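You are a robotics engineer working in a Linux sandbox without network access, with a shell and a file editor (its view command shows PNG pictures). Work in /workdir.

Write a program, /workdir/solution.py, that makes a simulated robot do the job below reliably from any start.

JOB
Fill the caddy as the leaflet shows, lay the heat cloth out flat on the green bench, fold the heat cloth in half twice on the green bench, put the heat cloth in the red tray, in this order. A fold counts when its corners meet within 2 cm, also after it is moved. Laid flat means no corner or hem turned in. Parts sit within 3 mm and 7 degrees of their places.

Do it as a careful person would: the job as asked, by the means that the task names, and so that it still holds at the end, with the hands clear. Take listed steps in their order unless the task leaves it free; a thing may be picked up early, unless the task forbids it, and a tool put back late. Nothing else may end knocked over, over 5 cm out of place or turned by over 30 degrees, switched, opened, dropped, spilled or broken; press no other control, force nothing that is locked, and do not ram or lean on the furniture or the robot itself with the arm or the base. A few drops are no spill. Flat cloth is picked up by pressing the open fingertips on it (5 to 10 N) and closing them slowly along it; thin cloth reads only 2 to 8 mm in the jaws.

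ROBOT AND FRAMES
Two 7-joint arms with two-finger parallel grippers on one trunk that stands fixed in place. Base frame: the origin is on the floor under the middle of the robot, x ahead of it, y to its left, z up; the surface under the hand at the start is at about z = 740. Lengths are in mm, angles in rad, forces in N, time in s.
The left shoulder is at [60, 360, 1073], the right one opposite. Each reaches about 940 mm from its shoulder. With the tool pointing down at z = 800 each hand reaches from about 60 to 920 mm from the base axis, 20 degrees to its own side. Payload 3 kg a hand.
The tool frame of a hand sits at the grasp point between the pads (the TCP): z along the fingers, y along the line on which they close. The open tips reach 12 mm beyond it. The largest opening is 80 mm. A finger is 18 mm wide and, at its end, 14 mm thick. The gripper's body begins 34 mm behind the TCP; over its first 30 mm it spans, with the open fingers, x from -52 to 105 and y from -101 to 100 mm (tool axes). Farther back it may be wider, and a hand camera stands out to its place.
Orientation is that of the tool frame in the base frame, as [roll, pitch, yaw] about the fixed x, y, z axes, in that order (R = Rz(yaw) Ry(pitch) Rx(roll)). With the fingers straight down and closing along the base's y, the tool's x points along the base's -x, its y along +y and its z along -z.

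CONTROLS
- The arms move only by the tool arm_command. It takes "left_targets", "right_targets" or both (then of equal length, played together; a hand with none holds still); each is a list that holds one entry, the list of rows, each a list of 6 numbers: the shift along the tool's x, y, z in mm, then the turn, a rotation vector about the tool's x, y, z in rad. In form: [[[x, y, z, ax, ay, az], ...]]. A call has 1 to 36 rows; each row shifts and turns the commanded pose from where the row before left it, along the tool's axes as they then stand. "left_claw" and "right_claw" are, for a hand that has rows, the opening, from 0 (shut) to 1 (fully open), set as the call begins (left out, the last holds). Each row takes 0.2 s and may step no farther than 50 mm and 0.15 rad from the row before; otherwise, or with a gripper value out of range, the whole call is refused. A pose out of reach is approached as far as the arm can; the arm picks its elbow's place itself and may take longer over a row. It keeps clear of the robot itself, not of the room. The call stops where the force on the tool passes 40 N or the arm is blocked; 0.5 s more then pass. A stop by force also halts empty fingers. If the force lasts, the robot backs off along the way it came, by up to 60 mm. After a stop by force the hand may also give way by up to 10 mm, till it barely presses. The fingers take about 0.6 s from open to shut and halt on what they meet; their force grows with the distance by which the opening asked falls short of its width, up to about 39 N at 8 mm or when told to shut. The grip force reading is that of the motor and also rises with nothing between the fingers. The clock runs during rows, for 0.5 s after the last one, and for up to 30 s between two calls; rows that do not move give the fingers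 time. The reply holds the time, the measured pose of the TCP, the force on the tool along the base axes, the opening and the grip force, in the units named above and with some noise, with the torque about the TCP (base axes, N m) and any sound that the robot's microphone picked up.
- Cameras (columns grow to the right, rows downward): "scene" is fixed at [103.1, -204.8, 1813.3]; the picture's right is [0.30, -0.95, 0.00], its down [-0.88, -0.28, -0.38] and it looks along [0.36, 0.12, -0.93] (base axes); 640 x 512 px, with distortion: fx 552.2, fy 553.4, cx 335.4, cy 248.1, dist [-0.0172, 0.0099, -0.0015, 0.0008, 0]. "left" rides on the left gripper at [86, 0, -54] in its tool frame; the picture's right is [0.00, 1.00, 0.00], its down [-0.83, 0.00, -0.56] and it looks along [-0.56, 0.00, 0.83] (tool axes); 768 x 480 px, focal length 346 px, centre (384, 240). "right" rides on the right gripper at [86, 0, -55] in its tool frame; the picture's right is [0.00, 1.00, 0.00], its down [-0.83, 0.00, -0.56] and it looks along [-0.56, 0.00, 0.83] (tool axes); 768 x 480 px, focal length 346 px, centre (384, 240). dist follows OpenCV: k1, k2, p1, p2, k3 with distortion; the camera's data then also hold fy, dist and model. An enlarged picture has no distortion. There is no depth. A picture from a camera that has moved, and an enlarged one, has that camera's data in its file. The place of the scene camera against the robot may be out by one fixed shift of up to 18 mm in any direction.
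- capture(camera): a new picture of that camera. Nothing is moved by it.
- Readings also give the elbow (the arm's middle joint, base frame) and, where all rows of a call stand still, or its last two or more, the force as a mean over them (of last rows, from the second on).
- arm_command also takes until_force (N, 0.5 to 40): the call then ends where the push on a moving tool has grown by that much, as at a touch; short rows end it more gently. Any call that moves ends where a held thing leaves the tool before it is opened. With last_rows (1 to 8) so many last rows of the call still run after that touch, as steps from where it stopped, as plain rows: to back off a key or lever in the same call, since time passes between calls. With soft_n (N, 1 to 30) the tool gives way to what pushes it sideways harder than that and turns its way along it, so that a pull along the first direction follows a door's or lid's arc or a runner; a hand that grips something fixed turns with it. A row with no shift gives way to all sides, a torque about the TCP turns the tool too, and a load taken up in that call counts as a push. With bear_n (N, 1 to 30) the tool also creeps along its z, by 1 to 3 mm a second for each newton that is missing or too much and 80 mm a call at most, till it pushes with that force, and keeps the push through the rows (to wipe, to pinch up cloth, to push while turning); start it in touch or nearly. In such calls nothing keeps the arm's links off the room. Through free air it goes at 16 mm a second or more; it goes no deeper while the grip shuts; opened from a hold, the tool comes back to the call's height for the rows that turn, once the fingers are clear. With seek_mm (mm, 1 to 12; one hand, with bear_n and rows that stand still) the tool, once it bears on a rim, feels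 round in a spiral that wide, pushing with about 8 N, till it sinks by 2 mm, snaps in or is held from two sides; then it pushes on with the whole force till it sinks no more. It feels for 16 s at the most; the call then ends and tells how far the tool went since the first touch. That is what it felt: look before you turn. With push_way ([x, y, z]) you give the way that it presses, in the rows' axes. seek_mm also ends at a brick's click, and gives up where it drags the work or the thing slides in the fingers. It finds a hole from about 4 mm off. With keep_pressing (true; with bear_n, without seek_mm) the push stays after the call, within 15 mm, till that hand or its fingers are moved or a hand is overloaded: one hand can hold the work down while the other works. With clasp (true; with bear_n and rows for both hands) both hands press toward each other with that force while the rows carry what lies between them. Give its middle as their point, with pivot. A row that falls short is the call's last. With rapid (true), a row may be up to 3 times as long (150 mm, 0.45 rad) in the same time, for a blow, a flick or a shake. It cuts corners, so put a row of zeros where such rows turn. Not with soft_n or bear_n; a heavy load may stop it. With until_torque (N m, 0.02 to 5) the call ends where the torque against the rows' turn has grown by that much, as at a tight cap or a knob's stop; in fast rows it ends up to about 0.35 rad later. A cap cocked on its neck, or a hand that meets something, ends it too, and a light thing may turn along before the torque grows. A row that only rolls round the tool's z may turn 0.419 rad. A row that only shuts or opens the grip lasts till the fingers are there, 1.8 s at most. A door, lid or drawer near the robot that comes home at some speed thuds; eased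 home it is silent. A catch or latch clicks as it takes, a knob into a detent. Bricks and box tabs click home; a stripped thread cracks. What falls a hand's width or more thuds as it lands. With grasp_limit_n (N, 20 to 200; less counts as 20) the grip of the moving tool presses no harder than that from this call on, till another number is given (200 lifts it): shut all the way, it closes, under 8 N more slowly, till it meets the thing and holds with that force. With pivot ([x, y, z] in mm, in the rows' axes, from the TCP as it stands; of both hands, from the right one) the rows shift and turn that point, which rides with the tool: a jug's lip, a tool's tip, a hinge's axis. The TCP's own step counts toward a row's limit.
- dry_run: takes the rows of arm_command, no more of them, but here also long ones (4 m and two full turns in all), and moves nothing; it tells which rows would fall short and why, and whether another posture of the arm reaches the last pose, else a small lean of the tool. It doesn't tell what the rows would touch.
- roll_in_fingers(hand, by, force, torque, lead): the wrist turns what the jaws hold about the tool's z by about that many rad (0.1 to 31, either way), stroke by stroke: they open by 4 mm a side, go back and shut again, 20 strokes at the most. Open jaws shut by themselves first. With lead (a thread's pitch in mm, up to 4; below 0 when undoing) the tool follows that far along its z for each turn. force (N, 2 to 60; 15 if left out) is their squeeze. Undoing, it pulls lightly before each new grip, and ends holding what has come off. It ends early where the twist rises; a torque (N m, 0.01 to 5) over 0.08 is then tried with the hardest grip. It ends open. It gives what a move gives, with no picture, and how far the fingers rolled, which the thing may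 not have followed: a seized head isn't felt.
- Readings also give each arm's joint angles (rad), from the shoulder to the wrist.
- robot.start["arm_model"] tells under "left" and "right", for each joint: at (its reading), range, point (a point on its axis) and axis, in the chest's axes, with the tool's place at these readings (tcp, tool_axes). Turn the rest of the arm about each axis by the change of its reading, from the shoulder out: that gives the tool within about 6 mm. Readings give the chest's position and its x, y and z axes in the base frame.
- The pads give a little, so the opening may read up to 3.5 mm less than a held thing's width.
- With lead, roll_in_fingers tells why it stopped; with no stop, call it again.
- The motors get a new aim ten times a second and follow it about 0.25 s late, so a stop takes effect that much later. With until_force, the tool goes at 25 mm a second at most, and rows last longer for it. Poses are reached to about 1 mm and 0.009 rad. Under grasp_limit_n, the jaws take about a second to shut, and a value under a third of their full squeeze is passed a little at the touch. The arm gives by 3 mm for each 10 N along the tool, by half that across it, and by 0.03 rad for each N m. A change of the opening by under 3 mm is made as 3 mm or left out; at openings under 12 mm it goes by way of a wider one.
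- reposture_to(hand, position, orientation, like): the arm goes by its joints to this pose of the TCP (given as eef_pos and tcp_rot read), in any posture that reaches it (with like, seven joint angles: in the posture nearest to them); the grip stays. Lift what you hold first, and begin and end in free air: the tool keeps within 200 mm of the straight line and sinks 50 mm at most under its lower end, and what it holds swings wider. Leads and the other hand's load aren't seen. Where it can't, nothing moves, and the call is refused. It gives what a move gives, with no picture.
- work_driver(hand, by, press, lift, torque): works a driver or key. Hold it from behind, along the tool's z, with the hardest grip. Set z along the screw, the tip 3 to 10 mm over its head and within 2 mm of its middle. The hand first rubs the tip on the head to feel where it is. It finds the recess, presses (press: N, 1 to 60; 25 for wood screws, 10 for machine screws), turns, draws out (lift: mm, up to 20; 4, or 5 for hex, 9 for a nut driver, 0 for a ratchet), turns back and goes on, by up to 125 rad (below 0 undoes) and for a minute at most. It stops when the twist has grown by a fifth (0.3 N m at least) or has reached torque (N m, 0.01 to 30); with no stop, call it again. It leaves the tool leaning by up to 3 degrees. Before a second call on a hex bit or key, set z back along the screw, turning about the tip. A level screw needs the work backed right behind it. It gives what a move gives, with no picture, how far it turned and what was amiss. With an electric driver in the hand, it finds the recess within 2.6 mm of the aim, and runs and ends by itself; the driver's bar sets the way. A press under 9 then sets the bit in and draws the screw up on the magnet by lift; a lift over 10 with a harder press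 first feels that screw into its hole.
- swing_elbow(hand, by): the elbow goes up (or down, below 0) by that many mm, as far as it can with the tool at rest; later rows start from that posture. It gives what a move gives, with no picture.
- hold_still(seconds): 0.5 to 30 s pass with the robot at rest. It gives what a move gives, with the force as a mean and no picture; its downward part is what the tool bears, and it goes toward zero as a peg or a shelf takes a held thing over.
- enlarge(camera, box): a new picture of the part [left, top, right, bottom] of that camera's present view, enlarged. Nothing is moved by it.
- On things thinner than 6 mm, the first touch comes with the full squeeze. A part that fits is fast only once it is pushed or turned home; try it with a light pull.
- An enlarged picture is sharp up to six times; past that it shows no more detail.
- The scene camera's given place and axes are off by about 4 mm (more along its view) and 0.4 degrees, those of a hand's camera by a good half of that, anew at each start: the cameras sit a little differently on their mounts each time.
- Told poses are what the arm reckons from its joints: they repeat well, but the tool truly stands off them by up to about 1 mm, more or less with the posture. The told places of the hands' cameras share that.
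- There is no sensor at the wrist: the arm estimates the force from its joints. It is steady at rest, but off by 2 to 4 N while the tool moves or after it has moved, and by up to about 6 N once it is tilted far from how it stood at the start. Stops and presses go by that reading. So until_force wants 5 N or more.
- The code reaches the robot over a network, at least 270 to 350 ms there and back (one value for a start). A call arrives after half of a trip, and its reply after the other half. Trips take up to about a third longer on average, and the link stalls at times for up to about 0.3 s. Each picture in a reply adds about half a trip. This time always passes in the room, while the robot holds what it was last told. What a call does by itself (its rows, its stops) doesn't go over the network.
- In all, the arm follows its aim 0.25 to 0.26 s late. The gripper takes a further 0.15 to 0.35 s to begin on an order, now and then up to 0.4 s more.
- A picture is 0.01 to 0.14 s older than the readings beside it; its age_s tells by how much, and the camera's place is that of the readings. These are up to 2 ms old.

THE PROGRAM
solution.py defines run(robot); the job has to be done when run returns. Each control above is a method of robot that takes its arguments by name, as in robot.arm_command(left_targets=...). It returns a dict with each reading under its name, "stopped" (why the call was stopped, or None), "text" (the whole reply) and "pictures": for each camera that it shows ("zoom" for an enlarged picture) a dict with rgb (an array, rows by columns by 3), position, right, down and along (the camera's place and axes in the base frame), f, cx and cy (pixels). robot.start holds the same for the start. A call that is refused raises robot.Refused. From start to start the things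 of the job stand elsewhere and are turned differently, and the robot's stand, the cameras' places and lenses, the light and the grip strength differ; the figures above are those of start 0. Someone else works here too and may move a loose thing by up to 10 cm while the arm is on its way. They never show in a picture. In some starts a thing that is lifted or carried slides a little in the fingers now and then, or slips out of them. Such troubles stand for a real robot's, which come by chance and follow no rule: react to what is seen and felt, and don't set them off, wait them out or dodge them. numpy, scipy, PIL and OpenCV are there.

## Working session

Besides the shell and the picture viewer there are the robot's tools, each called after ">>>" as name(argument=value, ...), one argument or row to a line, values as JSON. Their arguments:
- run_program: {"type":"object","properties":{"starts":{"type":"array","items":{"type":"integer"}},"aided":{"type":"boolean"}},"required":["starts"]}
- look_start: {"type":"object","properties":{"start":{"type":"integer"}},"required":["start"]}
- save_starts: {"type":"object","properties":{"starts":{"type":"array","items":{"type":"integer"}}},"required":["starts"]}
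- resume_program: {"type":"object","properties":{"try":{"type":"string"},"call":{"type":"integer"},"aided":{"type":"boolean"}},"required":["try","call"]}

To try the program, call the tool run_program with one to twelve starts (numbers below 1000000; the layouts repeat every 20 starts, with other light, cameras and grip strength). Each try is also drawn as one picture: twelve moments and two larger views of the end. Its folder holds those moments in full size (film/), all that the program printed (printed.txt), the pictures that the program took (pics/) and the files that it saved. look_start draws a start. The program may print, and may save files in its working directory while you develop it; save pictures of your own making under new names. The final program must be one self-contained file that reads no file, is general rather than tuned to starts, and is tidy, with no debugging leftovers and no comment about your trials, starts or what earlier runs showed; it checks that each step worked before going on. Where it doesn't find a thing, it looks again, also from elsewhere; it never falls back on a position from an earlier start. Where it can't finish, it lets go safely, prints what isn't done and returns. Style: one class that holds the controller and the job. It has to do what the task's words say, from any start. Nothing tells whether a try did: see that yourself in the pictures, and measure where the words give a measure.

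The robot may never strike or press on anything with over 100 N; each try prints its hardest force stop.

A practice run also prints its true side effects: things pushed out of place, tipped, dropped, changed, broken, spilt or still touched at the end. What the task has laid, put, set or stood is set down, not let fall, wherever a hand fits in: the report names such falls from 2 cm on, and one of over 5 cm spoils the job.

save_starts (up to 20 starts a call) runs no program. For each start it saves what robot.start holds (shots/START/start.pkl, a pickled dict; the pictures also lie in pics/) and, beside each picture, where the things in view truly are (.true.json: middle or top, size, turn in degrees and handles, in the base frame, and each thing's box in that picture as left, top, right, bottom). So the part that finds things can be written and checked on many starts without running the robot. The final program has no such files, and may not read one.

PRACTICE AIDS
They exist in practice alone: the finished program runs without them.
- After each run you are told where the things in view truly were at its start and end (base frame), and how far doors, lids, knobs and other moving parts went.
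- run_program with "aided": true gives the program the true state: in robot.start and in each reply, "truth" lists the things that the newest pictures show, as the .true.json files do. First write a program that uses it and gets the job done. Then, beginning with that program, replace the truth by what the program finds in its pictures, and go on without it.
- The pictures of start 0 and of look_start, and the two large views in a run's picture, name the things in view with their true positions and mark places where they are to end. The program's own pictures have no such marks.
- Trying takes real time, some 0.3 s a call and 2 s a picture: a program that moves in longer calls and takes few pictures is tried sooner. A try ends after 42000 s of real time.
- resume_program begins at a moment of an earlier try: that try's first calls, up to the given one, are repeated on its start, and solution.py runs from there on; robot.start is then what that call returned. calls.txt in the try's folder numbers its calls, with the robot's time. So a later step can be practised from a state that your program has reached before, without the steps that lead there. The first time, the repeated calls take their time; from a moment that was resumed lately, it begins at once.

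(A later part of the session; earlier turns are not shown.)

View /workdir/v/m.png

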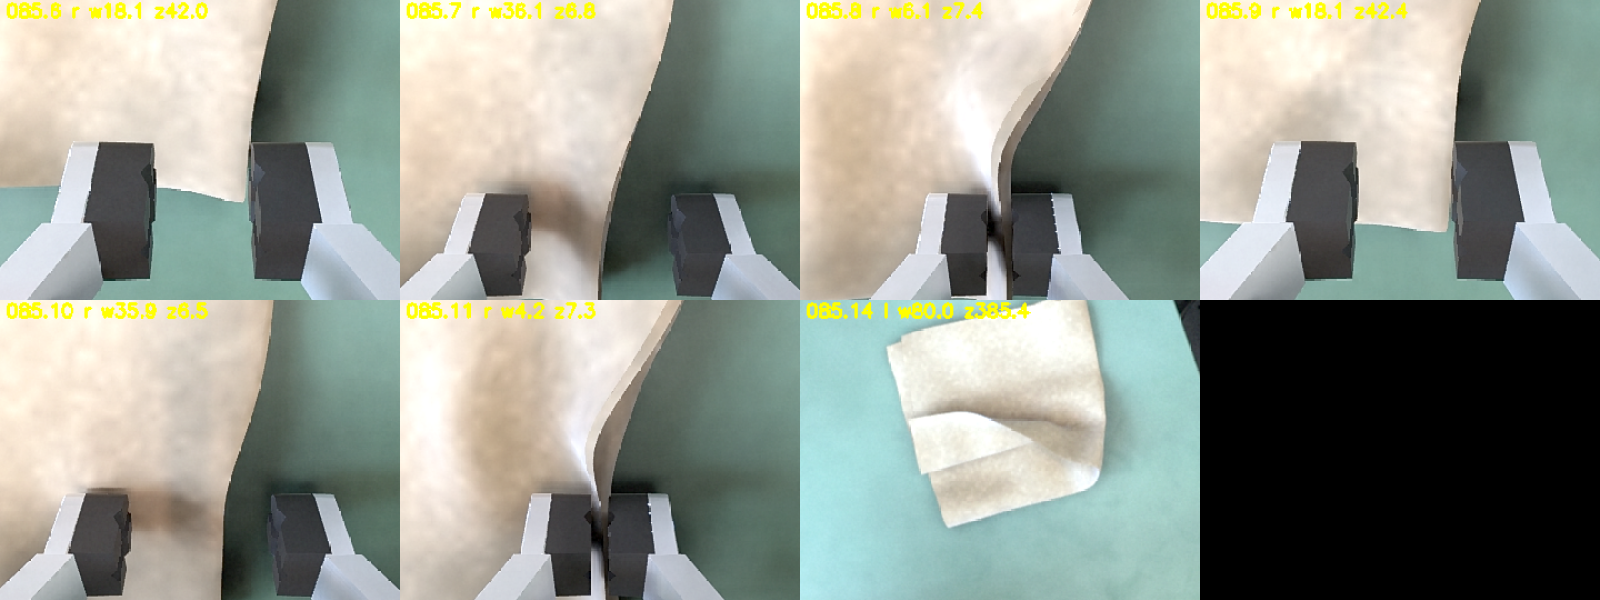

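```bash
cd /workdir && wc -l src/*.py dev/hooks.py && cat src/70_fold.py && cat src/35_cloth_plans.py
```

```text
   501 src/10_vision.py
   160 src/20_hand.py
   148 src/30_cloth_vision.py
   221 src/35_cloth_plans.py
   167 src/40_control.py
   298 src/50_caddy.py
   271 src/60_cloth.py
   170 src/70_fold.py
    87 dev/hooks.py
  2023 total

    # ------------------------------------------------------------ folding the cloth

    def lay_folded(self, paths):
        """Lift the cloth, let it come to rest, and lay it down. False if it was lost or the way was barred."""
        for first, last, step, rest in ((None, -6, 15, 0), (-6, -4, 25, 4), (-4, -2, 35, 0), (-2, None, 18, 0)):
            arrived = self.move({hand: path[first:last] for hand, path in paths.items()}, step=step, rest=rest)
            self.note('folding', [self.width(h) for h in paths], self.truth())
            if last and not (arrived and all(map(self.has_cloth, paths))):
                self.put_cloth_down()
                return False
        return True

    def halve(self, cloth):
        """Make the first fold: lift the cloth by its middle line and lay the hanging halves down together.

        Gives the pose at which it was laid, which points at the crease, and the direction along the
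        crease in which the upper layer has its sharper corner. None if it failed.
        """
        hands, corners = list(SHOULDERS), fit_quadrangle(cloth.outline)
        plan = self.approach(halving_plans(corners, self.obstacles()))
        self.show(cloth, plan, 'HALVE')
        if plan is None:
            return None
        area = np.vstack([ring(1.0, 40, square=True)[0], (0, 0)]) * (CLOTH / 4 + 45, CLOTH / 2) - (45, 0)
        angles = self.line()[1] + np.add.outer((0, -20, 20, -45, 45, -70, 70, 90), (0, 180)).ravel()
        for place in resting_places(self.free_room, area, angles):
            paths = halving_paths(plan.poses, place)
            if all(strain(hand, path).max() < 0 and clearance(path[2:], 40, self.obstacles()).min() > 8
                   for hand, path in paths.items()) and self.can_follow(paths):
                break
        else:
            return None
        diagonal = turned(max(corners[:2] - corners[2:], key=norm), wrap(place[2] - self.line()[1], 180) - place[2])
        self.note('halve to', place, diagonal)
        if len(self.pinch(plan.poses, dict.fromkeys(hands, 4))) < 2:
            self.release(hands)
            return None
        if not self.lay_folded({hand: path[:7] for hand, path in paths.items()}):
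            return None
        self.grip(hands, 30, rows=2)
        self.move({hand: path[7] for hand, path in paths.items()}, step=5)
        self.grip(hands, 0, rows=2)
        self.move({hand: path[8:] for hand, path in paths.items()}, step=3, rest=2)
        self.note('ironed', [(self.pose(h)[2].round(1), self.force(h)) for h in hands], self.truth())
        self.rise(hands)
        return place, place[2] - 90 * np.sign(diagonal.prod())

    def quarter(self, cloth, crease, lead, room_at):
        """Make the second fold, with one hand at the first crease, where a pinch takes both layers.

        Gives the pose at which it was laid, which points at the closed corner; None if it failed.
        """
        middle, inward = side_toward(fit_quadrangle(cloth.outline), crease)
        lead = bearing(across(inward) * np.sign(across(inward) @ heading(lead)))
        area = np.vstack([turned(ring(CLOTH / 4, 24, square=True)[0], 45), (0, 0), (-160, 0), (-190, 0)])
        places = resting_places(room_at, area, lead + np.array([0, -20, 20, -40, 40, -65, 65, -90, 90, -120, 120, 180]))
        plan = self.approach(quartering_plans(middle, inward, lead, places, self.obstacles()))
        self.show(cloth, plan, 'QUARTER')
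        if plan is None:
            return None
        hand, = plan.poses
        self.note('quarter to', plan.place, 'lead', lead)
        if not self.pinch(plan.poses, {hand: 10}) or not 3.1 < self.width(hand) < 6.5:
            self.release([hand])
            return None
        if not self.lay_folded({hand: plan.path[:-1]}):
            return None
        self.grip([hand], 24, rows=2)
        self.move({hand: plan.path[-1]}, step=5)
        self.rise([hand])
        return plan.place

    def is_folded(self, cloth, length):
        """Whether the cloth is a neat rectangle of half its width and the given length."""
        corners = fit_quadrangle(cloth.outline)
        sides = np.sort(norm(np.roll(corners, -1, 0) - corners))
        self.note('FOLDED', length, sides, KDTree(cloth.outline).query(corners)[0], self.truth())
        self.show(cloth, None, f'{sides.round()}')
        return bool(np.all(np.abs(sides - np.repeat((CLOTH / 2, length), 2) - 3) < 25))

    def stow(self, cloth, crease):
        """Scoop the folded cloth up by the middle of its last crease and draw it into the tray."""
        corners = fit_quadrangle(cloth.outline)
        middles = (corners + np.roll(corners, -1, 0)) / 2
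        index = (middles @ heading(crease)).argmax()
        inward = across(unit(corners[index - 3] - corners[index]))
        pinch = Record(place=middles[index] + inward * 18, along=bearing(inward) - 90, opening=40, roll=4.0, kind='scoop')
        plan = self.approach([plan for plan in pinch_plans([pinch], self.obstacles()) if 'right' in plan.poses])
        self.show(cloth, plan, 'STOW')
        if plan is None or not self.touch(plan.poses, {'right': 10}):
            return False
        self.grip(['right'], None, rows=3, bear_n=6)
        pose = self.pose('right')
        for opening in (33, 26, 19):  # the inner finger stays where it is; the outer one pushes all layers up
            pose = pose + np.r_[inward * 3.5, 0, 0, 0, 0]
            self.move({'right': raised(pose, self.pose('right')[2])}, step=2, opening=opening, rest=1, bear_n=6)
            self.note('scoop', self.pose('right')[2], self.width('right'), self.nv + 1); self.look('right', at(pose, BENCH + 10), 75)
        self.shut_on_ridge({'right': pose})
        self.look('right', at(pose, BENCH + 10), 75)
        if not self.has_cloth('right') or self.width('right') < 4:
            self.release(['right'])
            return False
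        toward = bearing(self.tray[:2] - pose[:2])
        angle = toward + wrap(self.tray[2] - toward, 90)
        path = [raised(pose, 800), pose + (0, 0, 190, 0, 0, 0)] + [
            tool_pose(placed((ahead, 0), (*self.tray[:2], angle)), height, pose[3] + wrap(angle - bearing(-inward)))
            for ahead, height in ((-170, 940), (-170, 912), (-60, 872), (55, 775), (70, 765))]
        for part, step in ((path[:2], 12), (path[2:4], 22), (path[4:], 18)):
            self.move({'right': part}, step=step, rest=2)
            self.note('stowing', self.width('right'), self.truth())
            if not self.has_cloth('right'):
                return False
        self.release(['right'], 30)
        return True

    def slide_tray(self, goal):
        """Push the tray sideways to a place, by its left wall, with the open fingers."""
        shift = turned(goal[:2] - self.tray[:2], -self.tray[2])[1]
        if abs(shift) < 15:
            return
        way = np.sign(shift)
        start, end, clear = (tool_pose(placed((0, 113 - 11 * way + y), self.tray), BENCH + 26, self.tray[2] + 90)
                             for y in (-20 * way, shift, shift - 8 * way))
        self.park('left')
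        self.reach('right', raised(start, 830), 950, 70)
        if self.move({'right': start}, step=5, until_force=10):
            self.move({'right': [end, clear]}, step=8)
        self.rise(['right'])
        self.see_tray()
        self.note('tray', self.tray, goal)

    def fold_twice(self, cloth, tray_place):
        """Make both folds, the second clear of the tray's place. Gives the cloth and its last crease, or None."""
        def room_beside_tray(cells):
            return np.minimum(self.free_room(cells), gap(box(tray_place, (-115, -115), (115, 115)), cells))

        crease = None
        for length, wish, room_at in ((CLOTH, (480, -60, 45), self.free_room),
                                      (CLOTH / 2, (480, -80, -30), room_beside_tray)):
            place = self.fold(cloth, crease, wish, room_at)
            if place is None:
                return None
            cloth, crease = self.see_cloth(place[:2]), place[2]
            if not self.is_folded(cloth, length):
                return None
        return cloth, crease

    def tidy_cloth(self):
        """Spread the cloth, fold it twice and put it in the tray. After a mishap, spread it anew."""
        self.see_tray()
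        for hand in SHOULDERS:
            self.align_camera(hand)
        self.see_tray()
        self.home = self.tray
        if work_square(self.free_room, self.obstacles())[1] < 32:
            self.slide_tray(placed((0, -90), self.tray))
        self.square, room = work_square(self.free_room, self.obstacles())
        self.note('square', self.square, room, self.tray)
        cloth = self.spread_cloth(14)
        save_state(self)
        self.finish(cloth)

    def finish(self, cloth):
        folded = self.fold_twice(cloth, self.home)
        self.slide_tray(self.home)
        if folded and self.stow(*folded):
            if self.is_folded(self.see_cloth(self.tray[:2]), CLOTH / 2):
                return
        raise Unfinished('the cloth is not folded and in the tray')


# ---------------------------------------------------------------- planning for the cloth
# A pinch has a place, an opening, and the direction along which it raises a ridge of cloth.

FINGERTIP = np.array([0.0, 0.0, 12.0])
HANG = 1120.0   # height from which the cloth hangs free
INSET = 15.0    # how far from a side of the cloth the fingers take it


def tip_pinch(cloth, tip, toward):
    """The pinch for a tip of the outline. A flat or blunt one is taken by its hem, others from both sides."""
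    side = 1 if tip.hems[0] @ unit(toward - tip.place) > tip.hems[1] @ unit(toward - tip.place) else -1
    hem = tip.hems[side < 0]
    inward = across(hem) * side
    flat = max(tip.height, height_near(cloth, tip.place + hem * INSET + inward * 41, 9)) < 6
    if flat and 70 < tip.angle < 115 and tip.bend < 4:
        return Record(place=tip.place + hem * INSET + inward * 16, along=bearing(hem), opening=36, roll=2.0 * side, kind='corner')
    if tip.angle > 118:
        along = across(tip.inward) * np.sign(across(tip.inward) @ (toward - tip.place))
        return Record(place=tip.place + tip.inward * 18, along=bearing(along), opening=44,
                      roll=3.0 * np.sign(across(along) @ tip.inward), kind='blunt')
    middle = tip.place + tip.inward * np.interp(tip.angle, (45, 118), (26, 16))
    offsets = np.arange(-34.0, 35)
    covered = offsets[value_at(cloth, cloth.mask, middle + across(tip.inward) * offsets[:, None]) > 0.5]
    low, high = covered.min(initial=0), covered.max(initial=0)
    return Record(place=middle + across(tip.inward) * (low + high) / 2, along=bearing(tip.inward),
                  opening=np.clip(high - low + 18, 36, 76), roll=0.0, kind='straddle')


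def hand_points(pose):
    """Points on the bulky parts of a hand."""
    body = [(x, y, -z) for x in (-27, 27) for y in range(-100, 101, 25) for z in (35, 100)]
    rest = [(x, 0, -z) for x in (-52, 106) for z in (48, 100)] + [(*point, -180) for point in ring(58, 12)[0]]
    return pose[:3] + orientation(pose).apply(body + rest)


def bench_poses(hand, place, yaw, roll, opening, points):
    """The poses with the fingertips on the bench that are in reach and clear, best first, with their costs."""
    poses = np.array([
        pose_with(FINGERTIP, at(place, BENCH + np.abs(np.sin(np.radians([pitch, roll]))) @ (9, opening / 2 + 12)),
                  tool_pose(place, 0, yaw, pitch, roll)) for pitch in (0, -8, 8, -16, 16, -24, 24, 32)])
    poses = poses[np.maximum(strain(hand, poses), strain(hand, raised(poses, 900))) < 0]
    rooms = clearance(poses, opening, points[norm(points[:, :2] - place) < 300], closing=True) if len(poses) else []
    return sorted(((pose, 0.25 * abs(pose[4]) + 0.7 * max(15 - room, 0))
                   for pose, room in zip(poses, rooms) if room > 5), key=lambda each: each[1])


def bench_pose(*arguments):
    """The best of these poses, or None, with its cost."""
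    return next(iter(bench_poses(*arguments)), (None, np.inf))


def air_pose(hand, place, height, yaw):
    """A pose in the air, leaning no more than the arm's reach needs."""
    leans = sorted(product(range(-40, 41, 10), repeat=2), key=lambda lean: np.hypot(*lean))
    poses = np.array([tool_pose(place, height, yaw, *lean) for lean in leans])
    return poses[np.maximum(strain(hand, poses), 0).argmin()]


def facing(station):
    """The poses of hands that face each other at a station: (x, y, height, direction, distance)."""
    x, y, height, angle, span = station
    return {hand: air_pose(hand, (x, y) - heading(angle + yaw) * span / 2, height, angle + yaw)
            for hand, yaw in OUTWARD.items()}


def pinch_plans(pinches, points):
    """Ways to make one or two pinches, best first: the pose of each hand, its pinch, and a cost."""
    plans = []
    for hands in (['left', 'right'], ['right', 'left']):
        held = dict(zip(hands, pinches))
        options = []
        for hand, pinch in held.items():
            other = held.get(OTHER[hand])
            line = bearing(other.place - pinch.place) if other else pinch.along
            natural = OUTWARD[hand] + wrap(line - OUTWARD[hand]) + wrap(pinch.along - line)
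            options.append([
                [(pose, cost + 0.08 * abs(turn) * bool(other) + 4 * (wrap(line - OUTWARD[hand] + 20) / 90) ** 2)
                 for pose, cost in bench_poses(hand, pinch.place, natural + turn, pinch.roll * (-1 if turn else 1),
                                               pinch.opening, points)] for turn in (0, -180, 180)])
        for leans in product(*options):
            for choice in sorted(product(*leans), key=lambda choice: sum(cost for _, cost in choice)):
                poses, costs = zip(*choice)
                if len(poses) == 1 or clearance(poses[0], 80, hand_points(poses[1]))[0] > 20:
                    plans.append(Record(poses=dict(zip(hands, poses)), pinches=held, cost=sum(costs)))
                    break
    return sorted(plans, key=lambda plan: plan.cost)


def pair_worth(cloth, first, second):
    """How likely two tips are to be the two ends of one hem."""
    span = second.place - first.place
    one_sided = abs(np.sign((cloth.cells[cloth.mask] - first.place) @ across(span)).mean())
    return (first.likeness + second.likeness + 0.5 * one_sided
            + np.interp(norm(span), (140, 290, 340, 360), (0, 0.6, 0.6, -0.4)))


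def spreading_plans(cloth, tips, points):
    """Ways to take the cloth by two tips, or else by one, best first."""
    pairs = sorted(((pair_worth(cloth, *pair), pair) for pair in combinations(tips, 2)
                    if norm(pair[0].place - pair[1].place) > 140), key=lambda each: -each[0])
    plans = []
    for worth, (first, second) in pairs[:8]:
        for plan in pinch_plans([tip_pinch(cloth, first, second.place), tip_pinch(cloth, second, first.place)], points)[:3]:
            plan.cost -= 50 * worth
            plans.append(plan)
    for tip in tips:
        for plan in pinch_plans([tip_pinch(cloth, tip, cloth.centre)], points)[:2]:
            plan.cost -= 50 * tip.likeness
            plans.append(plan)
    return sorted(plans, key=lambda plan: plan.cost)


def stroke_plans(cloth, flaw, points):
    """Ways to stroke outward over a flaw, best first; if it can, the other hand pins the cloth meanwhile."""
    start, end = flaw.place - flaw.way * (flaw.depth + 26), flaw.place + flaw.way * (flaw.depth + 14)
    inside = cloth.cells[grown(cloth.mask, -20)]
    plans = []
    for distance in (170, 220, None):
        spots = [end] + ([inside[norm(inside - start + flaw.way * distance).argmin()]] if distance else [])
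        tips = [Record(place=spot, along=bearing(flaw.way * side), opening=0, roll=0.0, kind='stroke')
                for spot, side in zip(spots, (-1, 1))]
        for plan in pinch_plans(tips, points)[:3]:
            plan.hand, *others = plan.poses
            plan.stroke = np.r_[end - start, 0, 0, 0, 0]
            plan.poses[plan.hand] = plan.poses[plan.hand] - plan.stroke + (0, 0, 4.4, 0, 0, 0)
            plan.cost += 0 if distance else 100
            if all(clearance(plan.poses[plan.hand], 0, hand_points(plan.poses[other]))[0] > 20 for other in others):
                plans.append(plan)
    return sorted(plans, key=lambda plan: plan.cost)


def halving_plans(corners, points):
    """Ways to pinch both ends of a middle line of the flat cloth, best first."""
    middles = (corners + np.roll(corners, -1, 0)) / 2
    plans = []
    for ends in (middles[::2], middles[1::2]):
        plans += pinch_plans([Record(place=end + unit(other - end) * INSET, along=bearing(other - end), kind='fold',
                                     opening=40, roll=0.0) for end, other in (ends, ends[::-1])], points)
    return sorted(plans, key=lambda plan: plan.cost)


def halving_paths(poses, place):
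    """Each hand's way to lift the cloth, lay it at a pose, and press the new crease forward and flat.

    The way down is shallow at first, so that the hems trail, and then drags the layers no more.
    """
    stations = [(-240, 196), (-240, 171), (-82, 110), (-38, 60), (-7, 20), (0, 7),
                (2, 26), (4, 18), (11, 13), (16, 8), (19, 2)]
    left, right = poses['left'], poses['right']
    middle, turn = (left + right)[:2] / 2, wrap(place[2] + 90 - bearing(left - right), 180)
    return {hand: np.array([pose + (0, 0, 196, 0, 0, 0)] + [
        np.r_[placed((65 + ahead, 0), place) + turned(pose[:2] - middle, turn), pose[2:] + (rise, turn, 0, 0)]
        for ahead, rise in stations]) for hand, pose in poses.items()}


def side_toward(corners, direction):
    """The middle of the side of a quadrangle that faces a direction, and the way in from there."""
    middles = (corners + np.roll(corners, -1, 0)) / 2
    index = (middles @ heading(direction)).argmax()
    return middles[index], across(unit(corners[index - 3] - corners[index]))


def quartering_plans(middle, inward, lead, places, points):
    """Ways to take a halved cloth by the middle of its crease and lay it at one of the places, best first.

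    The hand leans by 45 degrees as it rises, so that the cloth hangs flat from that point, folded again,
    with all its corners lowest. It is laid along its diagonal; the half that leads comes to lie below.
    """
    stations = [(-290, 260), (-290, 232), (-112, 150), (-52, 82), (-10, 27), (0, 9), (2, 26)]
    spot, plans = middle + inward * 19, []
    for hand, side, turns in product(SHOULDERS, (1, -1), (-360, 0, 360)):
        pinch = pose_with(FINGERTIP, at(spot, BENCH + 3.4), tool_pose(spot, 0, bearing(inward * side) + turns, -22 * side))
        lift = pinch + [np.r_[inward * 30, 120, 0, 10 * side, 0], np.r_[inward * 140, 265, 0, 45 * side, 0]]
        if strain(hand, np.vstack([pinch, raised(pinch, 900), lift])).max() > 0 or clearance(pinch, 42, points)[0] < 8:
            continue
        for rank, place in enumerate(places):
            lean = np.r_[0, 0, 0, pinch[3] + wrap(place[2] - lead), 23 * side, 0]
            lay = np.array([pose_with(FINGERTIP, at(placed((88 + ahead, 0), place), BENCH + 3 + rise), lean)
                            for ahead, rise in stations])
            slack = -strain(hand, np.vstack([pinch, lift, lay])).max()
            if slack > 0 and clearance(lay, 30, points).min() > 10:
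                plans.append(Record(poses={hand: pinch}, path=np.vstack([lift, lay]), place=place,
                                    pinches={hand: Record(place=spot, along=bearing(inward), opening=42)},
                                    cost=rank - min(slack, 30)))
                break
    return sorted(plans, key=lambda plan: plan.cost)


def resting_places(room_at, area, angles):
    """Poses at which the points of an area have room, best first; the earlier of the angles are liked better."""
    centres = grid((310, -330), (800, 200), 20).reshape(-1, 2)
    found = []
    for rank, angle in enumerate(angles):
        room = room_at(centres[:, None] + turned(area, angle)).min(1)
        costs = 0.1 * norm(centres - (500, -70)) + 2 * rank + np.interp(room, (-200, 15, 35, 70), (700, 40, 8, 0))
        found += [(cost, np.append(centre, angle)) for cost, centre in zip(costs, centres)]
    return [pose for _, pose in sorted(found, key=lambda each: each[0])[:250]]


def work_square(room_at, points):
    """The pose at which the spread cloth has most room while both hands reach its corners, and that room."""
    centres = grid((330, -330), (800, 200), 10).reshape(-1, 2)
    area = np.vstack([ring(1.0, 56, square=True)[0], grid((-1, -1), (1.1, 1.1), 0.4).reshape(-1, 2)]) * CLOTH / 2
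    spots = {hand: np.array([(-1, y), (1, y)]) * (CLOTH / 2 - INSET) for hand, y in (('left', 1), ('right', -1))}
    found = []
    for angle in range(-30, 31, 5):
        room = room_at(centres[:, None] + turned(area, angle)).min(1)
        cost = 0.2 * abs(angle) + np.interp(room, (-200, 15, 35, 70), (700, 25, 5, 0))
        for hand, corners in spots.items():
            level = norm(centres[:, None] + turned(corners, angle) - SHOULDERS[hand][:2])
            cost += 0.15 * np.maximum(level.max(1) - 680, 0) + 0.15 * np.maximum(350 - level.min(1), 0)
        found += [(cost[index], np.append(centres[index], angle), room[index]) for index in np.argsort(cost)[:40]]

    def full_cost(candidate):
        cost, pose, _ = candidate
        return cost + sum(min(bench_pose(hand, place, OUTWARD[hand] + pose[2], 0, 40, points)[1], 40)
                          for hand, corners in spots.items() for place in placed(corners, pose))

    return min(sorted(found, key=lambda candidate: candidate[0])[:200], key=full_cost)[1:]
```

```bash
cd /workdir && cat src/60_cloth.py
```

```text
    # ------------------------------------------------------------ handling the cloth

    def free_room(self, cells):
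        """How far places are from the things on the bench and from its edge."""
        return np.minimum(self.room_at(cells), -gap(self.bench, cells))

    def spot_cloth(self):
        """The rough place of the cloth, from wide views."""
        cells = grid((150, -700), (1000, 700), 5)
        views = [self.look_from(place, 1230) for place in ((520, 150), (520, -80))]
        for view, thing in product(views, self.things()):
            hide(view, thing)
        mask = largest(heap(views, cells) & (gap(self.bench, cells) < -10))
        return cells[mask].mean(0) if mask.any() else self.tray[:2]

    def see_tray(self):
        """Measure the tray's place again, with the right camera."""
        views = [self.look_from(self.tray[:2] + shift, 1230, hand='right') for shift in ((30, 250), (30, 0))]
        self.cameras['right'].cast = views[0].cast = views[1].cast = colour_cast(views)
        self.tray = find_tray(views, find_bench(views))

    def align_camera(self, hand):
        """Correct the place of a hand's camera, by looking down at the bench both ways round."""
        place = (SHOULDERS[hand][:2] + (420, 0)) * (1, 0.45)
        yaw = bearing(place - SHOULDERS[hand][:2])
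        views = [self.look_from(place, 1230, 34, yaw + turn, hand=hand) for turn in (90, -90)]
        shift = mounting_shift(views, grid(place - 300, place + 300, 1.5))
        self.note('aligned', hand, shift)
        self.cameras[hand].error[:2] += shift

    def see_cloth(self, place):
        """The cloth from three places above it. Follows it if it is not where it was expected."""
        for _ in range(4):
            hand, yaw = ('left', 70) if norm(place - self.tray[:2]) > 170 else ('right', -70)
            views = [self.look_from(place + turned(offset, yaw), 1230, 34, yaw, at(place, BENCH), 235, hand)
                     for offset in ((105, -60), (105, 60), (30, 0))]
            for view, thing in product(views, self.things()):
                hide(view, thing)
            cells = grid(place - 260, place + 260, 1.25)
            cloth = find_cloth(views, cells, gap(self.bench, cells) < -3)
            self.note('cloth', cloth and (cloth.centre, cloth.share))
            if cloth is None:
                place = self.spot_cloth()
                continue
            cloth.views = views
            middle = (cloth.outline.min(0) + cloth.outline.max(0)) / 2
            if norm(middle - place) < 20 or norm(cloth.outline - place).max() < 250:
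                break
            place = middle
        if cloth is None:
            raise Unfinished('the cloth was not found')
        return cloth

    def has_cloth(self, hand):
        return 0.9 < self.width(hand) < 25 and self.readings[hand + '_finger_force'] > 2.5

    def approach(self, plans):
        """Bring the open hands over the pinches of the first plan that the arms can follow, and give it."""
        for hand in SHOULDERS:
            self.park(hand)
        for plan in plans:
            paths = {hand: self.way(hand, self.pose(hand), raised(pose, 880), 960) for hand, pose in plan.poses.items()}
            if self.can_follow({hand: np.vstack([paths[hand], pose]) for hand, pose in plan.poses.items()}):
                if self.move(paths, opening={hand: pinch.opening for hand, pinch in plan.pinches.items()}, rest=1):
                    return plan
                for hand in SHOULDERS:
                    self.park(hand)
        return None

    def touch(self, poses, heights):
        """Lower hands over the cloth's heights to their poses on the bench, the last bit slowly."""
        def above(rises):
            return {hand: [pose + (0, 0, rise, 0, 0, 0) for rise in rises(hand)] for hand, pose in poses.items()}

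        if not self.move(above(lambda hand: [8 + heights[hand]]), step=15):
            return False
        self.move(above(lambda hand: [4, 2.8, 1.8, 0.8, 0, -0.6, -1.2]), step=4, until_force=25)
        return True

    def pinch(self, poses, heights):
        """Raise a ridge of cloth between the pressed fingertips, ease off and shut them on it.

        Gives the hands that then hold it.
        """
        if not self.touch(poses, heights):
            return []
        self.grip(poses, None, rows=3, bear_n=7)
        pressed = {hand: self.pose(hand) for hand in poses}
        self.note('pressed', [(h, self.pose(h)[2].round(1), self.force(h)) for h in poses])
        self.grip(poses, np.clip(0.42 * min(map(self.width, poses)), 14, 17), rows=2, bear_n=7)
        self.shut_on_ridge(pressed)
        return [hand for hand in poses if self.has_cloth(hand)]

    def shut_on_ridge(self, pressed):
        """Rise a little from the poses at which the hands bore down, and shut them."""
        rise = 2.0 if self.readings['stopped'] else 4.1  # a stop has already taken the give out of the arms
        self.move({hand: pose + (0, 0, rise, 0, 0, 0) for hand, pose in pressed.items()}, step=4, rest=2)
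        self.grip(pressed, 0, rows=2)
        self.note('pinch', [(h, self.pose(h)[2].round(1), self.width(h), self.readings[h + '_finger_force']) for h in pressed])

    def take_cloth(self, cloth, plan):
        """Make the pinches of a plan; where one misses, try a wider one further in. Gives the hands that hold."""
        poses = plan.poses
        heights = {hand: 0.6 * height_near(cloth, pose[:2], 25) for hand, pose in poses.items()}
        self.note('kinds', {hand: pinch.kind for hand, pinch in plan.pinches.items()})
        hands = self.pinch(poses, heights)
        missed = {hand: pose for hand, pose in poses.items() if hand not in hands}
        if missed:
            self.move({hand: raised(self.pose(hand), pose[2] + 15 + heights[hand]) for hand, pose in missed.items()}, step=8)
            self.grip(missed, 50, rows=3)
            self.note('kinds', {hand: 'retry' for hand in missed})
            again = {hand: bench_pose(hand, pose[:2] + unit(cloth.centre - pose[:2]) * 22, pose[3], 0, 50, self.obstacles())[0] for hand, pose in missed.items()}
            if all(pose is not None for pose in again.values()):
                hands += self.pinch(again, heights)
        return hands

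    def release(self, hands, opening=36):
        """Let go of the cloth and rise from it slowly."""
        self.grip(hands, opening, rows=2)
        self.rise(hands)

    def rise(self, hands):
        self.move({hand: [self.pose(hand) + (0, 0, 15, 0, 0, 0)] for hand in hands}, step=5)
        self.move({hand: [raised(self.pose(hand), 900)] for hand in hands}, step=22)

    def line(self):
        """The middle between the hands, the direction square to the line that joins them, and their distance."""
        left, right = self.pose('left'), self.pose('right')
        return (left + right)[:2] / 2, bearing(left - right) - 90, norm((left - right)[:2])

    def swing(self, stations, **options):
        """Lead both hands, facing each other, through stations (x, y, height, direction, distance)."""
        middle, angle, span = self.line()
        stations = np.vstack([np.r_[middle, self.pose('left')[2], angle, span], stations])
        paths = {hand: [] for hand in SHOULDERS}
        for index, (start, end) in enumerate(zip(stations, stations[1:])):
            count = int(max(norm(end[:3] - start[:3]) / 90, abs(end[3] - start[3]) / 15)) + 1
            for share in np.arange(1, count + 1) / count:
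                for hand, pose in facing(start + (end - start) * share).items():
                    if index == 0:
                        pose[3:] += (1 - share) * (self.pose(hand) - facing(start)[hand])[3:]
                    paths[hand].append(pose)
        return self.move(paths, **options)

    def lay_with_both(self, way, flip):
        """Lift the cloth by two points, stretch it, and lay it on the work square along a way (1 or -1)."""
        middle, angle, span = self.line()
        span = min(span, max(span - 20, 150))
        if not self.move({hand: raised(self.pose(hand), max(860, self.pose(hand)[2])) for hand in SHOULDERS}, step=22):
            return
        x, y, turn = self.square
        self.swing([(*(middle + (x, y)) / 2, 1050, angle, span), (x, y, HANG, turn, span)], rest=1)
        self.note('hanging', self.line(), [(self.width(h), self.force(h)) for h in SHOULDERS])
        if not all(map(self.has_cloth, SHOULDERS)):
            return
        loose = self.swing([(x, y, HANG, turn, CLOTH - 2 * INSET + 8)], step=2.5, until_force=6)
        span = self.line()[2] - (0 if loose else 12)
        self.note('taut', span, [(self.width(h), self.force(h)) for h in SHOULDERS])
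        if not all(map(self.has_cloth, SHOULDERS)):
            return
        ahead = heading(turn) * way
        for reach in range(125 if flip else 147, 0, -12):
            end = facing((*(self.square[:2] + ahead * reach), 0, turn, span))
            ends = {hand: bench_pose(hand, pose[:2], pose[3], 0, 40, self.obstacles())[0] for hand, pose in end.items()}
            if all(pose is not None for pose in ends.values()):
                break
        else:
            raise Unfinished('there is no room to lay the cloth out')
        end = self.square[:2] + ahead * reach
        for run in range(380, 320, -10):
            hem = np.array([end - ahead * run + across(ahead) * side for side in range(-165, 166, 33)])
            if self.room_at(hem).min() > 5:
                break
        start = (*(end - ahead * run), 1075, turn, span)
        self.note('lay', way, reach, run)
        self.swing([(*start[:2], HANG - 15, turn, span), start], step=30, rest=3)
        paths = {hand: [] for hand in SHOULDERS}
        for share in (0.25, 0.5, 0.75):
            for hand, pose in facing((*(end - ahead * (run - (run - 10) * share)), 1075 - 310 * share, turn, span)).items():
                paths[hand].append(pose)
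        for hand, pose in ends.items():
            paths[hand].append(pose + np.r_[-10 * ahead, 13, 0, 0, 0])
        if self.move(paths):
            self.move({hand: pose + (0, 0, 5, 0, 0, 0) for hand, pose in ends.items()}, step=10)
            self.note('laid', [self.width(h) for h in SHOULDERS])
            self.release(list(SHOULDERS))

    def lay_with_one(self, hand):
        """Lift the cloth by one point and lay it along a diagonal of the work square."""
        self.park(OTHER[hand])
        side = 1 if hand == 'left' else -1
        ahead = heading(self.square[2] + 45 * side)
        for reach in range(190, 0, -15):
            end = self.square[:2] + ahead * reach
            pose = bench_pose(hand, end, bearing(ahead), 0, 40, self.obstacles())[0]
            if pose is not None:
                break
        else:
            raise Unfinished('there is no room to lay the cloth out')
        now = self.pose(hand)
        self.move({hand: raised(now, max(860, now[2]))}, step=22)
        self.move({hand: [air_pose(hand, (now[:2] + self.square[:2]) / 2, 1100, now[3]), air_pose(hand, self.square[:2], 1200, pose[3])]
                   + [air_pose(hand, end - ahead * 400, 1200, pose[3])]}, rest=3)
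        self.move({hand: [air_pose(hand, end - ahead * 400 * share, 765 + 435 * share, pose[3]) for share in (0.75, 0.5, 0.25)]
                   + [pose + (0, 0, 13, 0, 0, 0)]})
        self.move({hand: pose + (0, 0, 5, 0, 0, 0)}, step=10)
        self.note('laid one', hand, self.width(hand))
        self.release([hand])

    def put_cloth_down(self):
        """If the cloth is still held, lay it out with one hand."""
        holding = list(filter(self.has_cloth, SHOULDERS))
        if holding:
            self.grip(holding[1:] or [OTHER[holding[0]]], 50, rows=2)
            self.lay_with_one(holding[0])

    def stroke(self, cloth, flaw):
        """Stroke outward over a flaw with shut fingers. That opens what is turned in on top."""
        plan = self.approach(stroke_plans(cloth, flaw, self.obstacles()))
        if plan is None:
            return
        self.show(cloth, plan, f'stroke {flaw.depth:.0f}')
        if self.touch(plan.poses, dict.fromkeys(plan.poses, 4)):
            self.note('pinned', [(h, self.pose(h)[2].round(1), self.force(h)) for h in plan.poses])
            self.move({plan.hand: self.pose(plan.hand) + plan.stroke}, step=6)
            self.note('stroked', [(h, self.pose(h)[2].round(1), self.force(h)) for h in plan.poses])
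        self.rise(plan.poses)

    def relay(self, cloth, flip, missed):
        """Take the cloth by its tips and lay it out, turned over if asked. False if a pinch missed."""
        tips = find_tips(cloth)
        for tip in tips:
            tip.likeness *= 0.5 ** sum(norm(tip.place - spot) < 45 for spot in missed)
        plan = self.approach(spreading_plans(cloth, tips, self.obstacles()))
        if plan is None:
            raise Unfinished('the cloth is out of reach')
        self.show(cloth, plan, ('FLIP ' if flip else '') + ' '.join(p.kind[:2] for h, p in sorted(plan.pinches.items())))
        hands = self.take_cloth(cloth, plan)
        if len(hands) < len(plan.poses) and len(missed) < 4:
            missed += [pinch.place for hand, pinch in plan.pinches.items() if hand not in hands]
            self.release(list(plan.poses))
            return False
        if len(hands) == 2:
            middle, angle, _ = self.line()
            self.lay_with_both(1 if ((middle - cloth.centre) @ heading(angle) > 0) != flip else -1, flip)
        self.put_cloth_down()
        return True

    def spread_cloth(self, rounds=30):
        """Lay the cloth out and stroke it smooth till it lies flat.

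        What stroking does not open is turned in underneath; then the cloth is laid the other side up.
        """
        place, missed, stroked = self.spot_cloth(), [], []
        for _ in range(rounds):
            cloth = self.see_cloth(place)
            place, flaws = cloth.centre, find_flaws(cloth)
            self.note('flaws', [(f.place.round(), round(f.depth), round(f.height, 1)) for f in flaws])
            if not flaws:
                self.show(cloth, None, 'FLAT')
                return cloth
            nearly = cloth.share > 0.8 and max(flaw.depth for flaw in flaws) < 75
            fresh = [flaw for flaw in flaws if not any(
                norm(flaw.place - old.place) < 30 and flaw.depth > 0.7 * old.depth for old in stroked)]
            if nearly and fresh and len(stroked) < 8:
                stroked.append(fresh[0])
                self.stroke(cloth, fresh[0])
            elif self.relay(cloth, nearly, missed):
                place, missed, stroked = self.square[:2], [], []
        raise Unfinished('the cloth could not be laid flat')
```

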